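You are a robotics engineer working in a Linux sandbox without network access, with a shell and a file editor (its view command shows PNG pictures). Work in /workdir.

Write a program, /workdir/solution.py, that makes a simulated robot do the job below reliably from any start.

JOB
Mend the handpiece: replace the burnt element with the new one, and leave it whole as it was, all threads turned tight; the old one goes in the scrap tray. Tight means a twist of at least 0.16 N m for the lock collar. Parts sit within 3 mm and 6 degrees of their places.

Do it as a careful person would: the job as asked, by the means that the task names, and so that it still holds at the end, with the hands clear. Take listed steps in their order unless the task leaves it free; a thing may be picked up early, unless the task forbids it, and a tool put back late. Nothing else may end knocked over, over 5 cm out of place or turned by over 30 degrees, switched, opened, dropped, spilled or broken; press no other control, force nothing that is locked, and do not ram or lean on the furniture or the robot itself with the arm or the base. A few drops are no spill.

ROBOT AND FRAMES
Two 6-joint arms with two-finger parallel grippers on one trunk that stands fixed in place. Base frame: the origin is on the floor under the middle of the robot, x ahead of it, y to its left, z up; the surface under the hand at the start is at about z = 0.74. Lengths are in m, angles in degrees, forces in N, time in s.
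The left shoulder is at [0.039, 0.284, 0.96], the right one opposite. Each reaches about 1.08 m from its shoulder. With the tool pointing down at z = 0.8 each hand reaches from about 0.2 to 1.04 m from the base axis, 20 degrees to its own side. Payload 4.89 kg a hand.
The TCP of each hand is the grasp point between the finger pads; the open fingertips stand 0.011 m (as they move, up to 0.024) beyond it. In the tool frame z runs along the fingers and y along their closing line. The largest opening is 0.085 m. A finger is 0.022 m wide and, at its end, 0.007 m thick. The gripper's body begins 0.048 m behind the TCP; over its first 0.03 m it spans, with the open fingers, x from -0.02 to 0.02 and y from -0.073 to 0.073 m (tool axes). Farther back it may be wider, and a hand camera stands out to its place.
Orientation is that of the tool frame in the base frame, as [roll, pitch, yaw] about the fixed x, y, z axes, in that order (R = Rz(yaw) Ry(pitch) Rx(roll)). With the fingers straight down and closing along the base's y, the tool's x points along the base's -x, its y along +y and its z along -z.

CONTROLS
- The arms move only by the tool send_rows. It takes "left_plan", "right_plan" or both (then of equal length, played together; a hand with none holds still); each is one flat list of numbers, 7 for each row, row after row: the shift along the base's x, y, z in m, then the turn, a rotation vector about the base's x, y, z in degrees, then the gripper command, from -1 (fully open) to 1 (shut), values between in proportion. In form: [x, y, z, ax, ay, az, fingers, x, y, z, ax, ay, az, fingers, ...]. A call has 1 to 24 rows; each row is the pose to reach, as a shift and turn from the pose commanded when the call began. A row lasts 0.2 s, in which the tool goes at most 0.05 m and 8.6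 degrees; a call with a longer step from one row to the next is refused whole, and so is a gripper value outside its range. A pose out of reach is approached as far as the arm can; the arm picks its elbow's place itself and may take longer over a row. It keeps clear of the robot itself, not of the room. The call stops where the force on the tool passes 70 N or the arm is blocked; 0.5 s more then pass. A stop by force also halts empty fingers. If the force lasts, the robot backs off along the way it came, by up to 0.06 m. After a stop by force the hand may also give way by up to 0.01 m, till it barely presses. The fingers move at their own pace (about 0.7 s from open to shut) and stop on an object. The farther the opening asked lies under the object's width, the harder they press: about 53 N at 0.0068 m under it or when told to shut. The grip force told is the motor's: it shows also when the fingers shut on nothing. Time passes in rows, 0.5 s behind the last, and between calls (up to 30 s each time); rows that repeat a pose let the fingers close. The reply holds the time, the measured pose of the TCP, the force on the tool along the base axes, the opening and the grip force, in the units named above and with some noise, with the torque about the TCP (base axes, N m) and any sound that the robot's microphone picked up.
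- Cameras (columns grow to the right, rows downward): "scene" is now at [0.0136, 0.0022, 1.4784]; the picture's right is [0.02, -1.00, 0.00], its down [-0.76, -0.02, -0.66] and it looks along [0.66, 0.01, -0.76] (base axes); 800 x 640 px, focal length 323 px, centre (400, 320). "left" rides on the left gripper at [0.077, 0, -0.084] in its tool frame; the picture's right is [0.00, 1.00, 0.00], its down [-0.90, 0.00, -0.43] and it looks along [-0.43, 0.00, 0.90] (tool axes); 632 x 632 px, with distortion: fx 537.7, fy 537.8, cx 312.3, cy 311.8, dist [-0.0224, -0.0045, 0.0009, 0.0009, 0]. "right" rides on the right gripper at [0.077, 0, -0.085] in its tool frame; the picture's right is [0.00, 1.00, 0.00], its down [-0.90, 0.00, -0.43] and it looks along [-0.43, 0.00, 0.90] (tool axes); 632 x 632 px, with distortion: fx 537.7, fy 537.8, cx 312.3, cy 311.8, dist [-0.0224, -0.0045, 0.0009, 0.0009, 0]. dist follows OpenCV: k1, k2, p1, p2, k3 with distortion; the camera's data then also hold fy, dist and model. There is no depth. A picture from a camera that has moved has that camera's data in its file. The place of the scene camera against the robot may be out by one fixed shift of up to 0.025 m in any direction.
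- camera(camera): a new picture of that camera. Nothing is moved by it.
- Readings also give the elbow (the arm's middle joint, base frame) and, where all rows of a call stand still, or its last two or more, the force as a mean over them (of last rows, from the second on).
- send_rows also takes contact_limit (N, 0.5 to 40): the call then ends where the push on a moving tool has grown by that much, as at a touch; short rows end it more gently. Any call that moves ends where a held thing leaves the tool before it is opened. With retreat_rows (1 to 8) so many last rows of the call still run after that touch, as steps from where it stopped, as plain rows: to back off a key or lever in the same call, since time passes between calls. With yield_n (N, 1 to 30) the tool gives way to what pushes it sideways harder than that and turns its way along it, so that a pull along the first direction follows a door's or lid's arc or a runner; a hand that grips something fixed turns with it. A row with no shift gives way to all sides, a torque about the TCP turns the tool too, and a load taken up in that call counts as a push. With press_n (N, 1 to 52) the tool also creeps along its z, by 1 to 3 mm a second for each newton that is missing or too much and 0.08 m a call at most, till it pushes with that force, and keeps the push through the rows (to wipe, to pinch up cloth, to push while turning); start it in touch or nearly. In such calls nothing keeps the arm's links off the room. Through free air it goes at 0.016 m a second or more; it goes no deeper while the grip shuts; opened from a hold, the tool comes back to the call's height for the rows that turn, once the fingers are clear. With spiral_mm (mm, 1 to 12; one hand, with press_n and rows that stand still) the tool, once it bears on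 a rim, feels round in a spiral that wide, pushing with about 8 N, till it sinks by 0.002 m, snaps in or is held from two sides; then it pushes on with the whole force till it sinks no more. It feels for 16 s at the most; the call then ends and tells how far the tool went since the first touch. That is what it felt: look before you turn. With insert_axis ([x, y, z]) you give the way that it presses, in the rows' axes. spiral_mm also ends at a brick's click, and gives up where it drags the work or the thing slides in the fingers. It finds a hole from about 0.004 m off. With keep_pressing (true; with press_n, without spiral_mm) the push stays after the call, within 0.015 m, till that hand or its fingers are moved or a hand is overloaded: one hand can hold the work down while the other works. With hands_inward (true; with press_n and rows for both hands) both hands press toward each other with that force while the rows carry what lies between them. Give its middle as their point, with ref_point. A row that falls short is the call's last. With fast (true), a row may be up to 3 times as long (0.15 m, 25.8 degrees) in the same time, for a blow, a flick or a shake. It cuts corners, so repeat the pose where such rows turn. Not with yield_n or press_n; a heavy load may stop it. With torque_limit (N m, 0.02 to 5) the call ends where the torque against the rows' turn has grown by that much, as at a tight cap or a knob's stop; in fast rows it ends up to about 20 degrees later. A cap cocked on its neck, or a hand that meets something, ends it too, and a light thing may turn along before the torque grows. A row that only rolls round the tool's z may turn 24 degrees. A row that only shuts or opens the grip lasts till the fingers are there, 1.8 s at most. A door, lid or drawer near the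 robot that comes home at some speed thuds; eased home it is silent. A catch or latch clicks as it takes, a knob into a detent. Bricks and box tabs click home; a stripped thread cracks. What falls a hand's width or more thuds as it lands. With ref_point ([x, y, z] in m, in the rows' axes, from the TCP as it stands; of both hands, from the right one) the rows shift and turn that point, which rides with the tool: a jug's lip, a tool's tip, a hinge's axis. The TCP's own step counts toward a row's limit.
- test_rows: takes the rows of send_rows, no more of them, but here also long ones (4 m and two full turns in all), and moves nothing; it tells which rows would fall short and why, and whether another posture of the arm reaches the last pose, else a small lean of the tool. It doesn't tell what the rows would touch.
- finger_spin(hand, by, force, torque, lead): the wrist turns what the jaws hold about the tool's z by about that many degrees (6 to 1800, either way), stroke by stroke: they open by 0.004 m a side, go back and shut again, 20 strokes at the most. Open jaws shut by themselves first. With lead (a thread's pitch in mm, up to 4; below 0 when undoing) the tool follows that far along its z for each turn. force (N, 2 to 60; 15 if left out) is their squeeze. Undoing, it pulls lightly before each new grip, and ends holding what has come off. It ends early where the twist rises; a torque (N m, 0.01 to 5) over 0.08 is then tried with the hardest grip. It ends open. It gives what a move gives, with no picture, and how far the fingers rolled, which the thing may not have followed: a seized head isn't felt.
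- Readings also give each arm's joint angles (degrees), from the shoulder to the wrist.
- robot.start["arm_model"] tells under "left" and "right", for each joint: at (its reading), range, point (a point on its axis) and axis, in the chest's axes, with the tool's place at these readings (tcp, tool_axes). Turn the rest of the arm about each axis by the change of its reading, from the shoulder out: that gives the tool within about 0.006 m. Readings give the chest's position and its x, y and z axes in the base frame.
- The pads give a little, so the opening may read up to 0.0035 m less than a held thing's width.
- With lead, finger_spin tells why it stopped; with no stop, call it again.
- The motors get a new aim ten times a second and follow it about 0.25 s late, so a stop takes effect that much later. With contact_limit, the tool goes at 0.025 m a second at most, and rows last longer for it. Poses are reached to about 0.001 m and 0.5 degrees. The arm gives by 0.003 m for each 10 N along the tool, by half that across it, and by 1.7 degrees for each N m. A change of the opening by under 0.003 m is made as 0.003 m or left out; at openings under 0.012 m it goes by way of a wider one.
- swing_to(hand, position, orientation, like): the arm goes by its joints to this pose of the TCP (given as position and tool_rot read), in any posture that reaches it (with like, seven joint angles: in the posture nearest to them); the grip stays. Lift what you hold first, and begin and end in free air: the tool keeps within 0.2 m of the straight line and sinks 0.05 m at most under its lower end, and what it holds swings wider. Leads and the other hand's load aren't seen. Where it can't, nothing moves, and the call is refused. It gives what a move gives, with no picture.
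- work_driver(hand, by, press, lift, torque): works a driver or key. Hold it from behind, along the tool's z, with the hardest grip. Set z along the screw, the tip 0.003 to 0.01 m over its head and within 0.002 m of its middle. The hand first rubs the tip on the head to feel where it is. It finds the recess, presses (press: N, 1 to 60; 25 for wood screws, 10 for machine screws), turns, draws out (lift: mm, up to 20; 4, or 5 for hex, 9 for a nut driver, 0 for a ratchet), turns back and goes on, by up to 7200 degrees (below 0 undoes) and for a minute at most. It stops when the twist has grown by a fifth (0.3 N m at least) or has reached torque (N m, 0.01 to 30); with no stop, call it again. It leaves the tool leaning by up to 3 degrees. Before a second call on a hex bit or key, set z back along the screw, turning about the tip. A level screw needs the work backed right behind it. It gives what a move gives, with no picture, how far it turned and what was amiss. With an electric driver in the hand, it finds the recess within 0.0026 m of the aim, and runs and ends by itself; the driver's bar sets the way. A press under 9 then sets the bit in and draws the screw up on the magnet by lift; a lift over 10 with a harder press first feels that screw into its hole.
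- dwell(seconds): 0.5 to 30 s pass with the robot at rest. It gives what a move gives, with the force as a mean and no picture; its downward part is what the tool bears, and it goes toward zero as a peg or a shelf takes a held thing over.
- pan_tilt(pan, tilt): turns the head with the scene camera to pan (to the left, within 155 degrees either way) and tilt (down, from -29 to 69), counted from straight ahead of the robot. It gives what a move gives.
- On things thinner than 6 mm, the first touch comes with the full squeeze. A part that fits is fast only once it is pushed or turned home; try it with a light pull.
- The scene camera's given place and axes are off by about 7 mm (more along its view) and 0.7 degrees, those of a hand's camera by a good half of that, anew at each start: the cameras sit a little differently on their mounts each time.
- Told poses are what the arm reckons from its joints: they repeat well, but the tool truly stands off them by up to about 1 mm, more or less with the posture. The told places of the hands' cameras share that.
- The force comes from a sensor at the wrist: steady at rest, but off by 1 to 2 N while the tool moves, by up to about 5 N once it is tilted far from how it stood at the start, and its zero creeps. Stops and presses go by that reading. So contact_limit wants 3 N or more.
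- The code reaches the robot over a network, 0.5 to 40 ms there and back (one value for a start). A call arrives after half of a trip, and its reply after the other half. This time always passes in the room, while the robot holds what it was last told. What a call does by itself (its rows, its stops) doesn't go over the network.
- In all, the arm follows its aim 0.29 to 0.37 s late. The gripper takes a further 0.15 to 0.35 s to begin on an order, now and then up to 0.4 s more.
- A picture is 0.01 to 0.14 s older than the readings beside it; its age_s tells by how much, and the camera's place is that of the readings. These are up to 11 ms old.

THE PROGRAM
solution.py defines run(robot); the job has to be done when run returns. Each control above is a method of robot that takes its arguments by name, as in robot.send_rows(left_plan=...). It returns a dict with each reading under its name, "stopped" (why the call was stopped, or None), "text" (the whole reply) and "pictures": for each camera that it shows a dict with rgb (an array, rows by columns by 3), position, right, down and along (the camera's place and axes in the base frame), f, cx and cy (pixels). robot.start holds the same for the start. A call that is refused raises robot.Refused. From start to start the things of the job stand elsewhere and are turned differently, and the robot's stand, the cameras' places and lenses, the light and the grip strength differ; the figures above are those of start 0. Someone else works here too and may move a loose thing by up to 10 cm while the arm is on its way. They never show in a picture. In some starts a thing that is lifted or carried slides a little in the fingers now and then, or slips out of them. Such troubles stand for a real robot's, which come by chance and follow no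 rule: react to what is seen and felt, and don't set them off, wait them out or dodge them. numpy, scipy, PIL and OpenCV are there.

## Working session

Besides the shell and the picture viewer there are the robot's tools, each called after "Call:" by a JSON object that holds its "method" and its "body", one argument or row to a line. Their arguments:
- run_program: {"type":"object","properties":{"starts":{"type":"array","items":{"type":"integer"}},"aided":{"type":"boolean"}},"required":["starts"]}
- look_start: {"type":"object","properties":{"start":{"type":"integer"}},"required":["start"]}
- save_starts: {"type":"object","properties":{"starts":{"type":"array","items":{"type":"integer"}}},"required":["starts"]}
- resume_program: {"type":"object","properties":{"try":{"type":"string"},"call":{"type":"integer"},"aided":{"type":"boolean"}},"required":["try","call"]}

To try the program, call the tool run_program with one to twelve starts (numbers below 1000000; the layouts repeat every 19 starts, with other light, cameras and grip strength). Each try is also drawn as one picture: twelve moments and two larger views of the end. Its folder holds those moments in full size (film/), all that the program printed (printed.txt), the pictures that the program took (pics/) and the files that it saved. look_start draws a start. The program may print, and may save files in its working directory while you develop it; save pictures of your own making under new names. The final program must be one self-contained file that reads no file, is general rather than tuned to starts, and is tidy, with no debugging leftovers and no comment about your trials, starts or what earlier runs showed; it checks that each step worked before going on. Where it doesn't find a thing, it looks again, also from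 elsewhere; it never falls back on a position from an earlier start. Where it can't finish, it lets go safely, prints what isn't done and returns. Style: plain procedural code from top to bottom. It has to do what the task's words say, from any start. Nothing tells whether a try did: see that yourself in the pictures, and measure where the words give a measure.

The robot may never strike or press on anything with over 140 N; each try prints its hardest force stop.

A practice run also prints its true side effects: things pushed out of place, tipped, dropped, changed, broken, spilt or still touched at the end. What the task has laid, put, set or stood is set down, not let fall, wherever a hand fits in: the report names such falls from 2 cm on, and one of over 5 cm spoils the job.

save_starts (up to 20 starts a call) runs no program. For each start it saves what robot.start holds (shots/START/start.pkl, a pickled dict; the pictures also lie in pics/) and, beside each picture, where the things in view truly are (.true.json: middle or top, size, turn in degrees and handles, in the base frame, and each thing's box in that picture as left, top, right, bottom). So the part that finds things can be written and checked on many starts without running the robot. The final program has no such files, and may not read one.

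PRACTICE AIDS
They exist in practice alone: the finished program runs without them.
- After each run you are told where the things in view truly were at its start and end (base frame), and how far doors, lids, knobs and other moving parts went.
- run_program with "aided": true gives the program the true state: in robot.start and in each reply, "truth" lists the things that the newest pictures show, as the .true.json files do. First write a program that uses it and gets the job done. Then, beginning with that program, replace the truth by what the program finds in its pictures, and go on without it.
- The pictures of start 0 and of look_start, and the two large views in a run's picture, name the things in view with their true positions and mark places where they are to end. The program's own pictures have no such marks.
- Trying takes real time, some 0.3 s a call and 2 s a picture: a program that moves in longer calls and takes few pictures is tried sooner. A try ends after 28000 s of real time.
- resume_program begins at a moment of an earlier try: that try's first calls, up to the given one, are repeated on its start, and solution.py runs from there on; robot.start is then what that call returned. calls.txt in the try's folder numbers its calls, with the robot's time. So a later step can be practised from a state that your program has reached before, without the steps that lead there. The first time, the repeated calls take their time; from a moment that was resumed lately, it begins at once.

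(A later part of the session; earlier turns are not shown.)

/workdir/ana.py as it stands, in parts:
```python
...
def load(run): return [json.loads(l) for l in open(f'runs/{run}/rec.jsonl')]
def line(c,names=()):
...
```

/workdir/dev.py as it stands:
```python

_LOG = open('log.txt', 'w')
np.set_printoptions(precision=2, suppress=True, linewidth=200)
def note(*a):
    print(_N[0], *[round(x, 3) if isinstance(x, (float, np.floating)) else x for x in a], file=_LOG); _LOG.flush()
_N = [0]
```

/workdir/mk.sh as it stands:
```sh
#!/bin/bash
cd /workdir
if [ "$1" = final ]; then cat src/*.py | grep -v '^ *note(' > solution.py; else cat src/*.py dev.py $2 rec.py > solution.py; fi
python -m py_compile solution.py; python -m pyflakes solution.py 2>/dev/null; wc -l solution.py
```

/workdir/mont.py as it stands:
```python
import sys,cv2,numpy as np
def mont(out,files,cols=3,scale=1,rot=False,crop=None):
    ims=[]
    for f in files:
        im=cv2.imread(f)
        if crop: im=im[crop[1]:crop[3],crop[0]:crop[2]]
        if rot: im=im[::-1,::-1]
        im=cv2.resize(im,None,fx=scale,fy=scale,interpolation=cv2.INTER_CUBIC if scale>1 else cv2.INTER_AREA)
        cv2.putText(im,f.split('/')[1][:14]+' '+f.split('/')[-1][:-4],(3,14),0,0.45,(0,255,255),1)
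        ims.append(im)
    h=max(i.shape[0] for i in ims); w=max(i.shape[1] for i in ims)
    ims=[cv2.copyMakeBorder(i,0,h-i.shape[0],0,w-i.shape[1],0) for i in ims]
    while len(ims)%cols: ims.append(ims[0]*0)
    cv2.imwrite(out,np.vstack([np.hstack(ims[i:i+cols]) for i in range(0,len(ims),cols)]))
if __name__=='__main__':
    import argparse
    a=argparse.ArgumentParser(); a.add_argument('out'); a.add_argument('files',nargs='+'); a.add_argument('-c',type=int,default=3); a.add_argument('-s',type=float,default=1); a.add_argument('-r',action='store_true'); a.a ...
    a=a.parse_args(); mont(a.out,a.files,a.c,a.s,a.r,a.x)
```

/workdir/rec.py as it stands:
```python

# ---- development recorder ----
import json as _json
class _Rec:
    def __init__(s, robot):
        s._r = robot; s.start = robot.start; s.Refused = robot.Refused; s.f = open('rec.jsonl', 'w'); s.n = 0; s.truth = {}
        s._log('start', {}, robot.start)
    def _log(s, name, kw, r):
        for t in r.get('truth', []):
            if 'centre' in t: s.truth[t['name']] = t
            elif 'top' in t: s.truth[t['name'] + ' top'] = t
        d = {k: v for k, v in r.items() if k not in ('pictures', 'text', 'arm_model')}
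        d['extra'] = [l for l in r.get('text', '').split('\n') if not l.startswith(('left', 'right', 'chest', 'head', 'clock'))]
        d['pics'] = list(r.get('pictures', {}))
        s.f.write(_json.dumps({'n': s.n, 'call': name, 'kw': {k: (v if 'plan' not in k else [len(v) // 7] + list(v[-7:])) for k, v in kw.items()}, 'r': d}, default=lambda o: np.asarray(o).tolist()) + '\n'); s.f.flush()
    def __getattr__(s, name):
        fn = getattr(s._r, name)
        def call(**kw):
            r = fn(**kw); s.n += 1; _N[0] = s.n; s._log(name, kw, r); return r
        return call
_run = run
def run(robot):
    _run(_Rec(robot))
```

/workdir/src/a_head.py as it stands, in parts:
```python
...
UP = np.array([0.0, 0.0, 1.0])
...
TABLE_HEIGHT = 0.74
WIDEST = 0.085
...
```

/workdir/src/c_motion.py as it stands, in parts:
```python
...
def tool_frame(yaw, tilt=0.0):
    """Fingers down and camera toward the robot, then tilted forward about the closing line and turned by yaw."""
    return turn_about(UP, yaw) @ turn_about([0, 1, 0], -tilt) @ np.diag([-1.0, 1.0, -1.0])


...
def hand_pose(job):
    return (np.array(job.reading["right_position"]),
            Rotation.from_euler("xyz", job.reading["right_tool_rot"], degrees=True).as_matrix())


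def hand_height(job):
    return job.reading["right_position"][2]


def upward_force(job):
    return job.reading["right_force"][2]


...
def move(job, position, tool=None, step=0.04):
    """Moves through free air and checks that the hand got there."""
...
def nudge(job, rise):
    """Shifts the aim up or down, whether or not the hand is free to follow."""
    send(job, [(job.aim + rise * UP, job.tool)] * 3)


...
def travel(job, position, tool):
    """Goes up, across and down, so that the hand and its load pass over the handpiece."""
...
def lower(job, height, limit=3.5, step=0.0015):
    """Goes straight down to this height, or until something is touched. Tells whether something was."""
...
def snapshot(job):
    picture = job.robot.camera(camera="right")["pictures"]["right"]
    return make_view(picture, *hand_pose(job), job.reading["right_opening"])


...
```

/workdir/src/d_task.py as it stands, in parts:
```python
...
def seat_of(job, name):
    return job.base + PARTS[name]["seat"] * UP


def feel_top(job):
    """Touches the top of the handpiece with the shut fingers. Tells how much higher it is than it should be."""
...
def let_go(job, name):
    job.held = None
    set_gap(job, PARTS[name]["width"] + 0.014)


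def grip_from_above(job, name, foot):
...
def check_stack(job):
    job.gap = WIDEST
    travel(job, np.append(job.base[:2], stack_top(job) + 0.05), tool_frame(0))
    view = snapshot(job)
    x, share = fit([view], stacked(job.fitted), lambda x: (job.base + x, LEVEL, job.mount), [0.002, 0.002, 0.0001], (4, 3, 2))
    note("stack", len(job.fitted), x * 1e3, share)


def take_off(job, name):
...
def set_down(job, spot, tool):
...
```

```bash
cd /workdir && python ana.py 017_start20 54 58 nozzle | cut -c1-250; python ana.py 017_start20 131 132 collar| cut -c1-250; python ana.py 017_start19 558 559 nozzle| cut -c1-250;python ana.py 017_start16 568 569 nozzle| cut -c1-250; python ana.py 017_start3 167 168 barrel| cut -c1-250; python ana.py 017_start17 351 353 ring| cut -c1-250; grep -E "hold (nozzle|collar)" runs/017_start20/log.txt | head -4;  grep -E "hold nozzle" runs/017_start1[69]/log.txt; grep "hold barrel" runs/017_start3/log.txt
```

```text
54 send_r r4(0.0,0.0,89.9|0) t80 [0.5514,-0.1185,1.0697] [180.0,0.0,179.8] F[-0.3,0.1,0.0] Tz0.0 o26.8 g40  <nozz [0.552,-0.118,1.065] y-91.0 t0>
55 send_r r8(-170.4,-180.0,0.1|0) t82 [0.3809,-0.2979,1.0694] [180.0,0.0,179.8] F[-0.5,0.3,0.1] Tz0.0 o26.8 g40  <nozz [0.382,-0.298,1.064] y-91.0 t0>
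56 send_r r9(0.1,-0.2,-284.6|0) t85 [0.3809,-0.2988,0.7858] [180.0,0.0,-179.7] F[-0.2,-0.3,0.3] Tz0.03 o26.0 g37  <nozz [0.382,-0.299,0.784] y-106.0 t0>
57 camera camer=right  <nozz [0.382,-0.299,0.784] y-106.0 t0>
58 send_r r19(0.0,0.0,-28.2|0) conta=3 t89 [0.3812,-0.2992,0.764] [180.0,0.0,-179.7] F[-0.2,-0.2,0.8] Tz0.02 o26.0 g37 stopped in row 17: touch <nozz [0.382,-0.299,0.763] y-106.0 t0>
131 send_r r3(0.0,0.0,3.0|0) t208 [0.5517,-0.1186,0.8967] [-179.9,0.0,-15.3] F[-0.7,0.0,0.1] Tz0.0 o40.4 g42  <coll [0.552,-0.118,0.876] y29.0 t0>
132 send_r r9(0.0,0.0,87.8|0) t211 [0.5513,-0.1186,0.9847] [180.0,0.0,-15.3] F[-0.4,0.1,-0.5] Tz0.0 o40.4 g43  <coll [0.551,-0.118,0.959] y30.0 t0>
558 send_r r8(0.0,0.0,274.8|0) t900 [0.4182,-0.269,1.0699] [179.9,-0.1,180.0] F[-0.5,0.0,-1.3] Tz-0.03 o26.0 g44  <nozz [0.417,-0.269,1.065] y-105.0 t0>
559 send_r r8(192.4,180.6,0.1|0) t902 [0.6108,-0.088,1.0701] [-179.8,0.1,180.0] F[-0.7,-1.4,-1.2] Tz-0.02 o26.0 g43  <nozz [0.61,-0.088,1.069] y-105.0 t0>
568 send_r r8(191.8,179.4,-0.1|0) t894 [0.5924,-0.1111,1.07] [-180.0,-0.1,-179.9] F[0.2,0.7,0.3] Tz0.01 o26.0 g45  <nozz [0.594,-0.111,1.066] y-103.0 t0>
569 send_r r3(0.2,-0.1,-79.7|-0) t896 [0.593,-0.1113,0.9904] [-180.0,-0.2,-179.9] F[0.1,0.7,0.3] Tz0.01 o26.0 g45  <nozz [0.594,-0.111,0.988] y-104.0 t1>
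167 send_r r6(-169.3,-90.0,-0.1|-0) t256 [0.4124,-0.1814,1.0695] [-179.9,-0.1,-179.9] F[0.8,0.0,-0.6] Tz-0.01 o22.7 g34  <barr [0.412,-0.181,1.042] y-84.0 t0>
168 send_r r8(-0.1,-0.0,-244.0|-0) t259 [0.4117,-0.1811,0.8256] [179.7,0.1,-179.9] F[0.1,-0.5,-0.1] Tz-0.01 o22.4 g26  <barr [0.412,-0.181,0.796] y-76.0 t1> <plug [0.583,-0.562,0.745] y96.0 t90>
351 send_r r13(-0.1,-0.0,0.1|-90) t549 [0.4359,0.0989,0.8401] [179.8,0.1,180.0] F[-0.1,0.0,0.4] Tz0.01 o85.1 g0  <ring [0.436,0.099,0.746] y-87.0 t0>
352 camera camer=right  <ring [0.436,0.099,0.746] y-87.0 t0>
353 send_r r3(-0.0,0.9,-53.4|-0) t551 [0.4359,0.0998,0.7873] [180.0,-0.1,180.0] F[0.3,-0.1,0.5] Tz0.03 o35.3 g0  <ring [0.388,0.032,0.746] y-92.0 t0>
53 hold nozzle [-0.14  0.63  0.23] 0.964
57 hold nozzle [-0.31  0.47  0.28] 0.33
133 hold collar [-0.16  0.03  0.25] 0.158
138 hold collar [ 0.57  0.06 -0.79] 0.132
runs/017_start16/log.txt:50 hold nozzle [-0.47  0.37  1.54] 0.919
runs/017_start16/log.txt:54 hold nozzle [-0.28  0.27  1.63] 0.822
runs/017_start16/log.txt:566 hold nozzle [0.01 0.23 0.67] 0.887
runs/017_start16/log.txt:570 hold nozzle [-0.24  0.14 -0.25] 0.432
runs/017_start19/log.txt:53 hold nozzle [0.27 0.19 0.59] 0.758
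runs/017_start19/log.txt:57 hold nozzle [-0.    0.15  0.74] 0.788
runs/017_start19/log.txt:557 hold nozzle [-0.46  0.54  0.98] 0.847
runs/017_start19/log.txt:561 hold nozzle [-0.54  0.3   0.27] 0.386
165 hold barrel [-0.89 -0.27  0.62] 0.949
169 hold barrel [-0.19 -0.47  0.92] 0.641
414 hold barrel [-0.68 -0.47  0.93] 0.862
418 hold barrel [-0.02 -0.54  0.64] 0.717
```

```bash
cd /workdir && cat > snd.py <<'E'
import sys,glob
from ana import *
for d in sorted(glob.glob('runs/'+sys.argv[1])):
    L=load(d[5:]); notes=[(int(l.split()[0]),' '.join(l.split()[1:3])) for l in open(d+'/log.txt') if l.split()[1] in('grip',)]
    out=[]
    for c in L:
        h=c['r'].get('heard')
        if h:
            last=[n for k,n in notes if k<=c['n']][-1:] or ['']
            out.append(f"{c['n']}:{h}@{last[0][5:8]}"+('S' if 'spiral_mm' in c['kw'] else '')+('' if c['r'].get('right_opening',1)>0.003 else 'P'))
    print(d[9:],' '.join(out))
E
python snd.py '017*'; python ana.py 017_start19 215 226 burnt | cut -c1-230
```

```text
start10 50:pop@noz 240:pop@bur 303:snap@newP 617:snap@nozP
start11 50:pop@noz 237:pop@bur 301:snap@newP 599:snap@nozP
start12 55:pop@noz 236:pop@bur 237:snap@bur 238:pop@bur 298:snap@newP 584:pop@nozS 604:snap@nozP
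start13 50:pop@noz 229:pop@bur 287:snap@newP 596:snap@nozP
start14 51:pop@noz 231:pop@bur 296:snap@newP 581:pop@nozS 582:snap@noz 601:snap@nozP
start15 51:pop@noz 179:pop@rin 180:snap@rin 231:pop@bur 232:snap@bur 233:pop@bur 292:snap@newP 605:snap@nozP
start16 48:pop@noz 236:pop@bur 298:snap@newP 374:pop@rinS 375:snap@rin 599:snap@nozP
start17 50:pop@noz 232:pop@bur 296:snap@newP
start18 48:pop@noz 227:pop@bur 287:snap@newP 601:snap@nozP
start19 51:pop@noz 229:pop@bur 289:snap@newP 368:pop@rinS 369:snap@rin 588:snap@nozP
start20 51:pop@noz 243:pop@bur 306:snap@newP 381:pop@rin 607:snap@nozP
start3 52:pop@noz 242:pop@bur 306:snap@newP 426:pop@barS 427:snap@bar 428:pop@barS 618:snap@nozP
215 send_r r4(0.0,0.0,84.9|0) t340 [0.5888,-0.0891,1.0703] [-180.0,-0.1,-179.9] F[-0.3,-0.8,-1.7] Tz-0.01 o19.2 g17  <elem [0.588,-0.088,0.889] y-94.0 t0>
216 send_r r6(-170.0,0.2,-0.0|-0) t342 [0.4185,-0.0883,1.0701] [-180.0,-0.1,-179.9] F[-0.2,-0.7,-0.9] Tz0.0 o19.2 g17  <elem [0.588,-0.088,0.889] y-94.0 t0>
217 send_r r8(0.0,-0.1,-263.9|-0) t344 [0.4183,-0.0887,0.8064] [-179.8,0.1,179.6] F[-0.4,-0.4,0.1] Tz-0.01 o19.2 g17  <elem [0.588,-0.088,0.889] y-94.0 t0>
218 camera camer=right 
219 send_r r19(0.0,0.0,-28.0|0) conta=3 t348 [0.4183,-0.0884,0.7864] [-179.8,0.1,179.6] F[-0.3,-0.5,-0.5] Tz-0.01 o19.2 g17 stopped in row 16: touch
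220 send_r r6(0.0,0.0,0.0|0) t350 [0.4183,-0.0884,0.7864] [-179.8,0.1,179.6] F[-0.6,-0.4,-1.0] Tz0.0 o33.1 g0 
221 send_r r5(0.0,0.0,60.0|0) t352 [0.419,-0.0886,0.8461] [-179.8,0.1,179.6] F[-0.6,-0.6,-1.0] Tz-0.02 o33.1 g0 
222 send_r r6(0.0,0.0,173.9|0) t354 [0.4186,-0.0886,1.0207] [-179.9,0.2,179.6] F[-0.2,-0.5,-1.0] Tz-0.02 o85.2 g0 
223 send_r r6(170.0,0.0,-0.2|0) t356 [0.5887,-0.0886,1.0197] [-179.8,0.1,-179.9] F[-0.4,-0.4,-1.3] Tz0.0 o85.2 g0 
224 send_r r3(-0.0,-0.0,-45.8|-0) t357 [0.5883,-0.0884,0.9744] [-179.8,0.1,-179.9] F[-0.2,-0.5,0.5] Tz-0.01 o85.2 g0 
225 camera camer=right  <elem [0.588,-0.088,0.889] y-94.0 t0>
226 send_r r3(0.0,0.0,45.9|0) t358 [0.5884,-0.0885,1.0201] [-179.9,-0.1,-179.9] F[-0.3,0.0,-0.7] Tz-0.02 o30.4 g0  <elem [0.588,-0.088,0.889] y-94.0 t0>
```

```bash
cd /workdir && python ana.py 017_start20 380 390 "new el" | cut -c1-200 | sed -E 's/\[(-?1[78][0-9]\.[0-9],[^]]*)\]//'; python ana.py 017_start3 425 432 "new el" | sed -E 's/\[(-?1[78][0-9]\.[0-9],[^]]*)\]//' | cut -c1-330;  python ana.py 017_start15 178 181 "burnt" | cut -c1-200; grep -h -o '"heard": "[^"]*"' runs/01*/rec.jsonl | sort | uniq -c; grep -h -o '"heard[^"]*"' runs/01*/rec.jsonl | sort | uniq -c
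```

```text
380 send_r r2(0.0,-0.0,-2.0|0) t592 [0.5514,-0.1185,0.951]  F[-0.8,0.4,0.7] Tz0.02 o19.2 g21  <elem [0.552,-0.119,0.889] y-102.0 t0>
381 send_r r11(0.0,0.0,-16.0|0) conta=3.5 t595 [0.5515,-0.118,0.9394]  F[-0.5,0.2,1.2] Tz0.0 o19.2 g21 heard: pop stopped in row 11: touch <elem [0.552,-0.119,0.889] y-102.0 t1>
382 send_r r6(0.0,0.0,0.0|0) t597 [0.5515,-0.118,0.9394]  F[-0.7,0.3,0.4] Tz0.02 o33.2 g0  <elem [0.552,-0.119,0.889] y-102.0 t0>
383 send_r r3(0.0,0.0,36.5|0) t598 [0.5515,-0.1177,0.9763]  F[-0.9,0.0,-0.1] Tz0.0 o33.2 g0  <elem [0.552,-0.119,0.889] y-102.0 t0>
384 send_r r2(0.0,0.0,0.0|0) t600 [0.5515,-0.1177,0.9761]  F[-0.7,0.1,0.1] Tz-0.01 o33.2 g0  <elem [0.552,-0.119,0.889] y-102.0 t0>
385 send_r r2(0.2,-0.4,-6.1|0) t601 [0.5518,-0.1191,0.9698]  F[-0.9,0.2,0.8] Tz0.03 o33.2 g0  <elem [0.552,-0.119,0.889] y-102.0 t0>
386 send_r r6(0.0,0.0,0.0|0) t603 [0.5518,-0.1191,0.9698]  F[-0.8,0.4,0.8] Tz0.01 o0.0 g32  <elem [0.552,-0.119,0.889] y-102.0 t0>
387 send_r r9(0.0,0.0,-13.0|0) conta=3.5 t606 [0.5519,-0.1188,0.9567]  F[-1.1,0.6,0.6] Tz0.02 o0.0 g32  <elem [0.552,-0.119,0.889] y-102.0 t0>
388 send_r r19(0.0,0.0,-15.0|0) conta=3 t609 [0.5514,-0.1187,0.9499]  F[-0.6,0.4,0.8] Tz0.01 o0.0 g34 stopped in row 13: touch <elem [0.552,-0.119,0.889] y-102.0 t0>
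389 send_r r3(0.0,0.0,70.0|0) t611 [0.5523,-0.1187,1.0197]  F[-0.9,0.0,0.2] Tz-0.01 o85.2 g0  <elem [0.552,-0.119,0.889] y-102.0 t0>
390 send_r r2(-0.2,0.2,0.1|0) t612 [0.5523,-0.1187,1.0197]  F[-1.0,-0.2,0.2] Tz0.01 o85.2 g0  <elem [0.552,-0.119,0.889] y-102.0 t0>
425 send_r r23(0.0,0.0,-33.0|0) conta=3.5 t638 [0.5805,-0.0914,0.9315]  F[-0.4,0.4,0.2] Tz-0.01 o22.0 g26 stopped in row 23: touch <elem [0.582,-0.091,0.889] y-121.0 t0>
426 send_r r4(0.0,0.0,0.0|0) press=8 spira=3 t641 [0.5806,-0.0895,0.9316]  F[-0.2,-0.1,1.1] Tz-0.01 o22.0 g26 the right tool went since the first touch: [-0.0003, 0.0019, -0.0001] heard: pop stopped in row 4: it sank and bears again, or is held from two sides <elem [0.582,-0.091,0.889] y-117.0 t0>
427 send_r r5(0.0,0.0,-6.3|0) conta=3.5 t642 [0.5805,-0.0895,0.9316]  F[0.1,0.2,0.2] Tz0.0 o22.0 g25 heard: snap stopped in row 3: touch <elem [0.582,-0.091,0.889] y-117.0 t0>
428 send_r r4(0.0,0.0,0.0|0) press=8 spira=3 t646 [0.5804,-0.0883,0.9316]  F[-1.3,-0.3,0.2] Tz0.0 o22.0 g26 the right tool went since the first touch: [0.0003, 0.0011, 0.0] heard: pop stopped in row 4: it sank and bears again, or is held from two sides <elem [0.582,-0.09,0.889] y-114.0 t1>
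429 send_r r5(0.0,0.0,-6.3|0) conta=3.5 t648 [0.5804,-0.0884,0.9316]  F[-1.0,-0.2,0.2] Tz-0.01 o22.0 g26 stopped in row 3: touch <elem [0.582,-0.09,0.889] y-114.0 t1>
430 send_r r4(0.0,0.0,0.0|0) press=8 spira=3 t665 [0.5801,-0.0918,0.9302]  F[0.8,2.4,7.9] Tz-0.04 o22.0 g25 the right tool went since the first touch: [-0.0004, -0.0035, -0.0012] <elem [0.582,-0.091,0.89] y-75.0 t0>
431 send_r r6(0.0,0.0,0.0|0) t668 [0.5799,-0.0921,0.9302]  F[-0.9,0.4,-0.4] Tz-0.01 o36.4 g0  <elem [0.582,-0.091,0.89] y-75.0 t0>
432 send_r r4(0.0,0.0,59.6|0) t669 [0.579,-0.0932,0.9865]  F[-0.6,-0.5,-0.9] Tz-0.02 o36.4 g0  <elem [0.582,-0.091,0.89] y-75.0 t0>
178 send_r r2(0.2,-1.0,-2.0|0) t270 [0.5521,-0.0993,0.9397] [179.9,0.3,179.9] F[0.2,0.1,-0.6] Tz-0.01 o35.1 g0  <elem [0.552,-0.099,0.889] y-92.0 t0>
179 send_r r6(0.0,0.0,0.0|0) t272 [0.5532,-0.0998,0.9395] [179.9,-0.3,-179.6] F[0.5,0.2,0.4] Tz-0.01 o19.2 g24 heard: pop <elem [0.553,-0.1,0.889] y-92.0 t1>
180 send_r r3(0.0,0.0,1.2|0) t273 [0.5526,-0.0993,0.9404] [179.9,-0.3,-179.6] F[0.2,1.1,-0.9] Tz0.0 o19.2 g24 heard: snap <elem [0.552,-0.099,0.889] y-92.0 t0>
181 send_r r3(0.0,0.0,1.2|0) t274 [0.5528,-0.0994,0.9418] [179.9,-0.3,-179.6] F[0.5,1.0,-0.8] Tz-0.02 o19.2 g24  <elem [0.552,-0.099,0.889] y-92.0 t0>
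     61 "heard": "pop"
      1 "heard": "pop, thud, thud"
     50 "heard": "snap"
    112 "heard"
     61 "heard: pop"
      1 "heard: pop, thud, thud"
     50 "heard: snap"
```

```bash
cd /workdir && cat > t4.py <<'E'
from ana import *
np.set_printoptions(precision=1,suppress=True,linewidth=200)
L=load(sys.argv[1]); a,b=int(sys.argv[2]),int(sys.argv[3])
r=L[0]['r']; p=np.array(r['right_position']); R=Rot.from_euler('xyz',r['right_tool_rot'],degrees=True)
for c in L[1:]:
    if 'right_plan' not in c['kw']: continue
    v=c['kw']['right_plan']; r=c['r']; p0=p
    p=p+v[1:4]; R=Rot.from_rotvec(np.radians(v[4:7]))*R
    m=np.array(r['right_position']); M=Rot.from_euler('xyz',r['right_tool_rot'],degrees=True)
    if r['stopped'] and "row's line" in r['stopped']:
        u=(p-p0)/np.linalg.norm(p-p0); p=p0+u*((m-p0)@u)
    elif r['stopped'] or 'press_n' in c['kw']: p,R=m,M
    if a<=c['n']<=b: print(c['n'],v[0],'cmd',p*1e3,'err',(m-p)*1e3,np.degrees((M*R.inv()).as_rotvec()),r['right_joint angles'],'S'*bool(r['stopped']))
E
python t4.py 017_start15 170 184;python t4.py 017_start20 372 382
```

```text
170 6 cmd [ 551.3  -97.7 1019.8] err [ 1.3 -1.2  0.2] [ 0.1  0.2 -0.2] [19.9, 13.3, 0.0, 93.2, 106.3, 89.9, 20.0] 
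171 3 cmd [551.2 -97.8 975.8] err [ 1.3 -1.6 -0.1] [ 0.2  0.2 -0.2] [19.8, 15.2, 0.0, 97.6, 112.7, 89.9, 20.0] 
173 2 cmd [551.1 -97.7 960.8] err [ 1.3 -1.7 -0. ] [ 0.2 -0.2 -0.2] [19.9, 15.9, 0.0, 99.3, 115.4, 90.0, 20.0] 
174 4 cmd [551.1 -97.7 945.3] err [ 1.3 -1.7  0.4] [ 0.2 -0.2 -0.2] [19.9, 16.8, 0.0, 100.5, 117.6, 90.0, 20.0] 
175 2 cmd [551.1 -97.6 945.3] err [ 1.2 -1.8  0.3] [ 0.3 -0.3 -0.3] [19.9, 16.8, 0.0, 100.5, 117.6, 90.0, 20.0] 
176 2 cmd [551.1 -97.4 943.3] err [ 1.  -2.   0.4] [ 0.3 -0.3 -0.3] [19.9, 16.9, 0.0, 100.7, 117.9, 90.0, 20.0] 
177 2 cmd [551.2 -97.1 941.3] err [ 0.9 -1.1  0.3] [ 0.3 -0.3 -0.3] [20.0, 17.1, 0.0, 100.8, 118.1, 90.0, 20.1] 
178 2 cmd [551.4 -98.1 939.3] err [ 0.7 -1.2  0.4] [ 0.3 -0.3 -0.3] [19.9, 17.1, 0.0, 101.0, 118.4, 90.0, 20.0] 
179 6 cmd [551.4 -98.1 939.3] err [ 1.8 -1.7  0.2] [0.3 0.3 0.2] [19.7, 17.4, 0.0, 100.6, 117.7, 89.8, 19.4] 
180 3 cmd [551.4 -98.1 940.5] err [ 1.2 -1.2 -0.1] [0.3 0.3 0.2] [19.8, 17.3, 0.0, 100.5, 117.6, 89.8, 19.4] 
181 3 cmd [551.4 -98.1 941.7] err [ 1.4 -1.3  0.1] [0.3 0.3 0.2] [19.8, 17.2, 0.0, 100.4, 117.4, 89.8, 19.4] 
182 3 cmd [551.4 -98.1 942.9] err [ 1.4 -1.3 -0.5] [0.3 0.3 0.2] [19.8, 17.2, 0.0, 100.4, 117.3, 89.8, 19.4] 
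183 3 cmd [551.4 -98.1 944.1] err [ 1.2 -1.3  0.3] [0.3 0.3 0.2] [19.8, 17.0, 0.0, 100.2, 117.0, 89.8, 19.4] 
184 3 cmd [551.4 -98.1 945.3] err [ 1.1 -1.2  0.1] [0.3 0.3 0.2] [19.8, 17.0, 0.0, 100.1, 116.9, 89.8, 19.4] 
372 8 cmd [ 381.5  -27.9 1069.8] err [ 0.6 -0.1  0. ] [ 0.1 -0.2 -0.1] [35.3, 0.5, 0.0, 100.2, 100.8, 89.9, 35.3] 
373 7 cmd [ 573.1 -118.4 1069.8] err [ 1.  -0.3 -0.1] [ 0.2 -0.2 -0.1] [17.3, 12.7, 0.0, 86.5, 99.3, 89.9, 17.4] 
374 4 cmd [ 572.9 -118.3  973.9] err [ 0.8  0.2 -0. ] [ 0.2 -0.2 -0.1] [17.4, 16.2, 0.0, 96.6, 112.9, 89.9, 17.4] 
376 2 cmd [ 550.8 -118.4  973.9] err [0.5 0.3 0.1] [-0.2 -0.2 -0.1] [18.3, 13.9, 0.0, 99.6, 113.4, 90.4, 18.4] 
377 2 cmd [ 550.9 -118.6  956.9] err [ 0.5 -0.   0. ] [-0.4 -0.2 -0.1] [18.2, 14.9, 0.0, 101.1, 115.9, 90.4, 18.3] 
378 2 cmd [ 551.  -118.5  954.9] err [ 0.4 -0.1  0. ] [-0.4 -0.2 -0.1] [18.2, 15.0, 0.0, 101.3, 116.2, 90.4, 18.3] 
379 2 cmd [ 551.2 -118.5  952.9] err [ 0.3 -0.   0.1] [-0.4 -0.2 -0.2] [18.2, 15.1, 0.0, 101.5, 116.5, 90.4, 18.3] 
380 2 cmd [ 551.2 -118.5  950.9] err [0.2 0.  0.1] [-0.4 -0.2 -0.1] [18.2, 15.2, 0.0, 101.6, 116.8, 90.4, 18.3] 
381 11 cmd [ 551.2 -118.5  939.4] err [0.3 0.5 0. ] [-0.4 -0.2 -0.2] [18.3, 16.0, 0.0, 102.5, 118.4, 90.4, 18.3] S
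382 6 cmd [ 551.2 -118.5  939.4] err [0.3 0.5 0. ] [-0.4 -0.2 -0.2] [18.3, 16.0, 0.0, 102.5, 118.4, 90.4, 18.3] 
```

```bash
cd /workdir
grep -E "mount|felt" runs/017_start20/log.txt; cat > x1.py <<'E'

def run(robot):
    job = SimpleNamespace(robot=robot, reading=robot.start, gap=WIDEST, held=None, mount=np.zeros(6), unscrewed=0,
                          base=np.array([0.6, 0, TABLE_HEIGHT]), fitted=["new element", "sleeve", "ring"])
    job.aim, job.tool = hand_pose(job)
    job.base = np.array([0.5517, -0.1186, 0.74])
    for rows in ([0,0,0.05,0,0,0,-1], [0.7,0,0,0,0,0,-1], [0,0,0,0,0,-100,-1, 0,0,0,0,0,-175,-1], [-0.5,0,0,0,0,0,-1]):
        print({k:v for k,v in robot.test_rows(right_plan=rows).items() if k!='truth'})
    take_off(job, "ring"); set_down(job, job.base+[-0.17,0.09,0], tool_frame(0))
    check_stack(job)
    e = feel_top(job); print('top', e)
    for _ in range(12):
        nudge(job, -0.0012); note("  push", hand_height(job), upward_force(job), job.reading.get("heard"))
    move(job, job.aim+0.05*UP)
    for k in range(3):
        grip_from_above(job, "new element", seat_of(job, "new element"))
        for _ in range(8):
            nudge(job, 0.0012); note("  pull", hand_height(job), upward_force(job), job.reading.get("heard"))
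            if job.reading.get("heard"): break
        lower(job, 0.9); let_go(job, "new element"); note('top', feel_top(job))
        for _ in range(12):
            nudge(job, -0.0012)
            if job.reading.get("heard"): note("  push", hand_height(job), upward_force(job), job.reading.get("heard")); break
        move(job, job.aim+0.05*UP)
    job.gap = WIDEST
    for ahead, aside in ((-0.1, 0.2), (-0.1, 0), (-0.1, -0.2), (0.1, -0.2), (0.1, 0), (0.1, 0.2)):
        travel(job, job.base + [ahead, aside, 0.34], tool_frame(0, -20)); snapshot(job)
E
./mk.sh dev x1.py
```

```text
15 mount [ 5.17 -3.21  8.51  4.86  4.17  2.09] [ 551.73 -118.54  740.15] 0.746
21 felt -0.254
865 solution.py
```

Call:
{"method": "resume_program", "body": {
  "try": "017_start20",
  "call": 390,
  "aided": true
}}

```text
start 20: the program crashed; ended at 701 s after 67 calls; force stops 0; side effects: heater mica is still touched; picture: runs/018_start20/film.png
truly, at the start (base frame, m): steel barrel middle [0.552, -0.119, 0.902], turned -91.0 degrees; new element middle [0.515, -0.264, 0.779], turned -110.0 degrees; lock collar middle [0.552, -0.119, 0.865], turned -91.0 degrees; air nozzle middle [0.552, -0.119, 0.948], turned -91.0 degrees; scrap tray top [0.538, 0.086, 0.744], turned -118.0 degrees
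truly, at the end (base frame, m): mica sleeve middle [0.552, -0.119, 0.889], turned -89.0 degrees; guide ring middle [0.382, -0.028, 0.746], turned -92.0 degrees; steel barrel middle [0.383, -0.209, 0.778], turned -91.0 degrees; new element middle [0.552, -0.119, 0.889], turned -102.0 degrees; lock collar middle [0.382, 0.062, 0.749], turned -135.0 degrees; air nozzle middle [0.384, -0.3, 0.76], turned -106.0 degrees; burnt element middle [0.537, 0.087, 0.751], turned 62.0 degrees; scrap tray top [0.538, 0.086, 0.744], turned -118.0 degrees; clamped handle middle [0.552, -0.119, 0.802], turned -91.0 degrees; scrap tray middle [0.538, 0.086, 0.754], turned -118.0 degrees; spares tray middle [0.528, -0.322, 0.75], turned -110.0 degrees; handpiece leaflet middle [0.845, -0.344, 0.873], turned -102.0 degrees
{'stopped': None, 'text': 'every row is in reach', 'every row is in reach': '', 'pictures': {}}
{'stopped': None, 'text': 'right hand would fall short: row 1 (row 1: joint 3 at its end (1 is at the shoulder); short by 0.375 m and 0.0 degrees; no clear posture reaches the last pose from here)', 'right hand would fall short': 'row 1 (row 1: joint 3 at its end (1 is at the shoulder); short by 0.375 m and 0.0 degrees; no clear posture reaches the last pose from here)', 'pictures': {}}
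{'stopped': None, 'text': 'right hand would fall short: row 2 (row 2: joint 6 at its end (1 is at the shoulder); short by 0.002 m and 17.0 degrees; another posture of the arm reaches the last pose)', 'right hand would fall short': 'row 2 (row 2: joint 6 at its end (1 is at the shoulder); short by 0.002 m and 17.0 degrees; another posture of the arm reaches the last pose)', 'pictures': {}}
{'stopped': None, 'text': 'every row is in reach', 'every row is in reach': '', 'pictures': {}}
top -0.00029999999999996696
Traceback (most recent call last):
  File "solution.py", line 865, in run
    _run(_Rec(robot))
    ~~~~^^^^^^^^^^^^^
  File "solution.py", line 831, in run
    grip_from_above(job, "new element", seat_of(job, "new element"))
    ~~~~~~~~~~~~~~~^^^^^^^^^^^^^^^^^^^^^^^^^^^^^^^^^^^^^^^^^^^^^^^^^
  File "solution.py", line 597, in grip_from_above
    grip(job, name, foot)
    ~~~~^^^^^^^^^^^^^^^^^
  File "solution.py", line 580, in grip
    raise Slipped(f"the fingers missed the {name}")
<run_path>.Slipped: the fingers missed the new element
```

```bash
cd /workdir && cat runs/018_start20/log.txt | tr '\n' '|'; echo; python snd.py '018*'; python - <<'E'
from ana import *
for c in load('018_start20'):
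    if c['r'].get('heard'): print(line(c,['new el']))
E
sed -i 's/^    for k in range(3):/    take_off(job, "sleeve"); set_down(job, job.base+[-0.17,0.0,0], tool_frame(0)); check_stack(job)\n    for k in range(3):/; /test_rows/d; /for rows in/d' x1.py; ./mk.sh dev x1.py
```

```text
7 stack 3 [-0.08  0.37  0.  ] 0.141|18 grip ring 0.019 15.9 [-0.9, 0.5, 0.6]|25 pulled 0.8|27 hold ring [-0.02  0.01  0.06] 0.104|31 hold ring [ 0.11 -0.04  0.12] 0.081|32 set ring True -0.002|38 stack 2 [-0.29  0.15  0.  ] 0.152|44   push 0.948 3.5 None|45   push 0.948 5.8 None|46   push 0.948 10.1 None|47   push 0.948 12.4 None|48   push 0.948 15.0 snap|49   push 0.948 16.9 None|50   push 0.948 18.9 None|51   push 0.948 23.4 None|52   push 0.948 25.8 None|53   push 0.948 28.0 None|54   push 0.948 30.5 None|55   push 0.948 32.6 None|67 grip new element 0.019 42.9 [-0.4, 0.1, 0.5]|
start20 48:snap@rinP
48 send_r r3(0.0,0.0,-1.2|0) t675 [0.5518,-0.1184,0.9478] [-179.9,0.2,179.8] F[-4.0,-0.6,15.0] Tz0.02 o0.0 g33 heard: snap <elem [0.552,-0.119,0.889] y-102.0 t0>
864 solution.py
```

Call:
{"method": "resume_program", "body": {
  "try": "017_start20",
  "call": 390,
  "aided": true
}}

```text
start 20: the program crashed; ended at 881 s after 187 calls; force stops 0; side effects: none; picture: runs/019_start20/film.png
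truly, at the start (base frame, m): steel barrel middle [0.552, -0.119, 0.902], turned -91.0 degrees; new element middle [0.515, -0.264, 0.779], turned -110.0 degrees; lock collar middle [0.552, -0.119, 0.865], turned -91.0 degrees; air nozzle middle [0.552, -0.119, 0.948], turned -91.0 degrees; scrap tray top [0.538, 0.086, 0.744], turned -118.0 degrees
truly, at the end (base frame, m): mica sleeve middle [0.382, -0.119, 0.765], turned -89.0 degrees; guide ring middle [0.383, -0.029, 0.746], turned -91.0 degrees; steel barrel middle [0.383, -0.209, 0.778], turned -91.0 degrees; lock collar middle [0.382, 0.062, 0.749], turned -135.0 degrees; burnt element middle [0.537, 0.087, 0.751], turned 62.0 degrees; scrap tray top [0.538, 0.086, 0.744], turned -118.0 degrees; scrap tray middle [0.538, 0.086, 0.754], turned -118.0 degrees; clamped handle middle [0.552, -0.119, 0.802], turned -91.0 degrees
top -0.00029999999999996696
Traceback (most recent call last):
  File "solution.py", line 864, in run
    _run(_Rec(robot))
    ~~~~^^^^^^^^^^^^^
  File "solution.py", line 841, in run
    travel(job, job.base + [ahead, aside, 0.34], tool_frame(0, -20)); snapshot(job)
    ~~~~~~^^^^^^^^^^^^^^^^^^^^^^^^^^^^^^^^^^^^^^^^^^^^^^^^^^^^^^^^^^
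  File "solution.py", line 432, in travel
    move(job, np.append(position[:2], max(height, position[2])), tool)
    ~~~~^^^^^^^^^^^^^^^^^^^^^^^^^^^^^^^^^^^^^^^^^^^^^^^^^^^^^^^^^^^^^^
  File "solution.py", line 407, in move
    raise Trouble("the hand can't get to its place")
<run_path>.Trouble: the hand can't get to its place
```

```bash
cd /workdir && tail -n 36 runs/019_start20/log.txt | sed 's/ None//; s/  */ /g' | tr '\n' '|'; echo; python snd.py '019*'; python ana.py 019_start20 183 187 | cut -c1-250; python t4.py 019_start20 183 187
```

```text
47 push 0.948 23.3|48 push 0.948 25.8|49 push 0.948 27.8|50 push 0.948 30.0|51 push 0.948 32.6|56 stack 2 [-0.03 0.25 -0. ] 0.163|63 grip sleeve 0.019 16.5 [-0.6, 0.5, 0.6]|70 pulled 0.6|72 hold sleeve [-0.03 -0.06 -0.01] 0.057|76 hold sleeve [-0.11 -0.17 -0.26] 0.042|77 set sleeve True -0.099|83 stack 1 [0. 0.05 0. ] 0.147|94 grip new element 0.013 40.0 [-0.2, -1.2, 0.3]|95 pull 0.915 -2.9|96 pull 0.915 -5.9|97 pull 0.915 -9.1|98 pull 0.915 -12.4|99 pull 0.921 -0.2 pop|106 top 0.001|112 push 0.948 14.0 snap|124 grip new element 0.013 33.0 [-0.3, 0.6, 0.1]|125 pull 0.915 -2.8|126 pull 0.915 -6.0|127 pull 0.915 -9.2|128 pull 0.915 -15.1|129 pull 0.921 0.3 pop|136 top 0.001|142 push 0.948 14.9 snap|154 grip new element 0.013 33.9 [-0.6, -1.6, 0.2]|155 pull 0.915 -3.1|156 pull 0.915 -6.3|157 pull 0.915 -9.7|158 pull 0.915 -12.4|159 pull 0.921 0.0 pop|166 top 0.001|172 push 0.948 14.7 snap|
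start20 45:snap@rinP 99:pop@new 112:snap@newP 129:pop@new 142:snap@newP 159:pop@new 172:snap@newP
183 send_r r6(-0.0,199.9,0.2|0) t878 [0.6514,-0.1188,1.08] [179.8,-20.0,-179.6] F[-0.8,-0.6,0.6] Tz0.0 o85.2 g0 
184 camera camer=right 
185 send_r r7(0.1,200.1,0.0|-0) t880 [0.6503,0.0693,1.0791] [179.9,-19.7,179.9] F[-1.0,0.2,0.3] Tz0.05 o85.2 g0 
186 send_r r2(1.4,12.1,0.9|0) t880 [0.6499,0.0714,1.0789] [179.7,-19.6,179.9] F[-1.1,-0.1,0.2] Tz0.02 o85.2 g0 
187 send_r r2(1.8,10.0,1.1|0) t881 [0.6494,0.0731,1.0789] [179.7,-19.6,179.9] F[-0.8,-0.3,0.0] Tz0.01 o85.2 g0 
183 6 cmd [ 652.2 -118.9 1080.4] err [-0.8  0.1 -0.4] [-0.  -0.   0.5] [13.6, 34.6, 0.0, 50.9, 66.0, 85.3, 12.5] 
185 7 cmd [ 652.3   81.2 1080.4] err [ -2.  -11.9  -1.3] [-0.1 -0.3  0.2] [26.7, 62.0, 0.0, 1.1, 45.4, 81.1, 25.5] 
186 2 cmd [ 653.7   93.3 1081.4] err [ -3.8 -21.9  -2.5] [ 0.2 -0.7 -0. ] [26.9, 62.0, 0.0, 1.1, 45.6, 81.0, 25.6] 
187 2 cmd [ 655.5  103.3 1082.5] err [ -6.1 -30.2  -3.6] [ 0.5 -1.1 -0.2] [27.0, 62.0, 0.0, 1.1, 45.7, 80.9, 25.8] 
```

```bash
cd /workdir && cat > t6.py <<'E'
from ana import *
np.set_printoptions(precision=2,suppress=True,linewidth=200)
for run in ('017_start15','017_start20','017_start13'):
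  L=load(run)
  for hyp in (0,1):
    r=L[0]['r']; p=np.array(r['right_position']); E=[]
    for c in L[1:]:
        if 'right_plan' not in c['kw']: continue
        v=c['kw']['right_plan']; r=c['r']; p0=p; p=p+v[1:4]; m=np.array(r['right_position'])
        if r['stopped'] and "row's line" in r['stopped'] and hyp==0:
            u=(p-p0)/np.linalg.norm(p-p0); p=p0+u*((m-p0)@u)
        elif r['stopped'] or 'press_n' in c['kw']: p=m
        elif np.linalg.norm(v[1:4])>0.015: E.append((m-p)*1e3)
    E=np.array(E); k=len(E)//25
    print(run,hyp,[E[i*25:i*25+25].mean(0).round(1).tolist() for i in range(k)],np.diff(E,axis=0).std(0)/1.41)
E
python t6.py; python mont.py v/a.png $(ls runs/019_start20/pics/*_right.png | sort -V | tail -5) $(ls runs/017_start20/film/* | sed -n 5p) -c 3 -s 0.7 -r; ls runs/017_start20/film
```

```text
017_start15 0 [[0.1, -0.3, -0.0], [1.1, -1.5, 0.2], [1.3, -1.7, -0.0], [0.9, -1.4, -0.2], [0.6, 0.1, -0.2], [0.5, -0.2, -0.1]] [0.27 0.28 0.27]
017_start15 1 [[-0.1, -0.4, -0.0], [-0.1, -0.2, 0.2], [-0.1, 0.2, -0.0], [0.1, -0.2, -0.2], [-0.3, -0.2, -0.2], [0.1, 0.1, -0.1]] [0.26 0.26 0.27]
017_start20 0 [[-0.5, 0.1, -0.1], [-1.8, 1.4, -0.0], [-2.3, 1.9, 0.1], [-1.9, 1.5, -0.0], [0.5, 0.1, -0.1], [-0.1, 0.1, 0.1]] [0.32 0.27 0.26]
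017_start20 1 [[-0.4, 0.2, -0.1], [-0.4, 0.3, -0.0], [-0.3, 0.2, 0.1], [-0.1, -0.2, -0.0], [0.1, -0.2, -0.1], [0.1, 0.1, 0.1]] [0.31 0.23 0.26]
017_start13 0 [[0.1, -0.1, -0.0], [-0.2, -0.9, -0.1], [-0.4, -1.1, -0.0], [-0.2, -1.0, 0.0], [0.1, -0.1, -0.1], [0.2, -0.1, -0.1]] [0.23 0.24 0.28]
017_start13 1 [[-0.1, -0.0, -0.0], [-0.4, -0.3, -0.1], [-0.2, -0.0, -0.0], [-0.1, -0.0, 0.0], [-0.1, 0.1, -0.1], [0.1, -0.2, -0.1]] [0.24 0.24 0.28]
00_0s.png
01_36s.png
02_71s.png
03_108s.png
04_154s.png
05_218s.png
06_339s.png
07_467s.png
08_609s.png
09_714s.png
10_840s.png
11_975s.png
```

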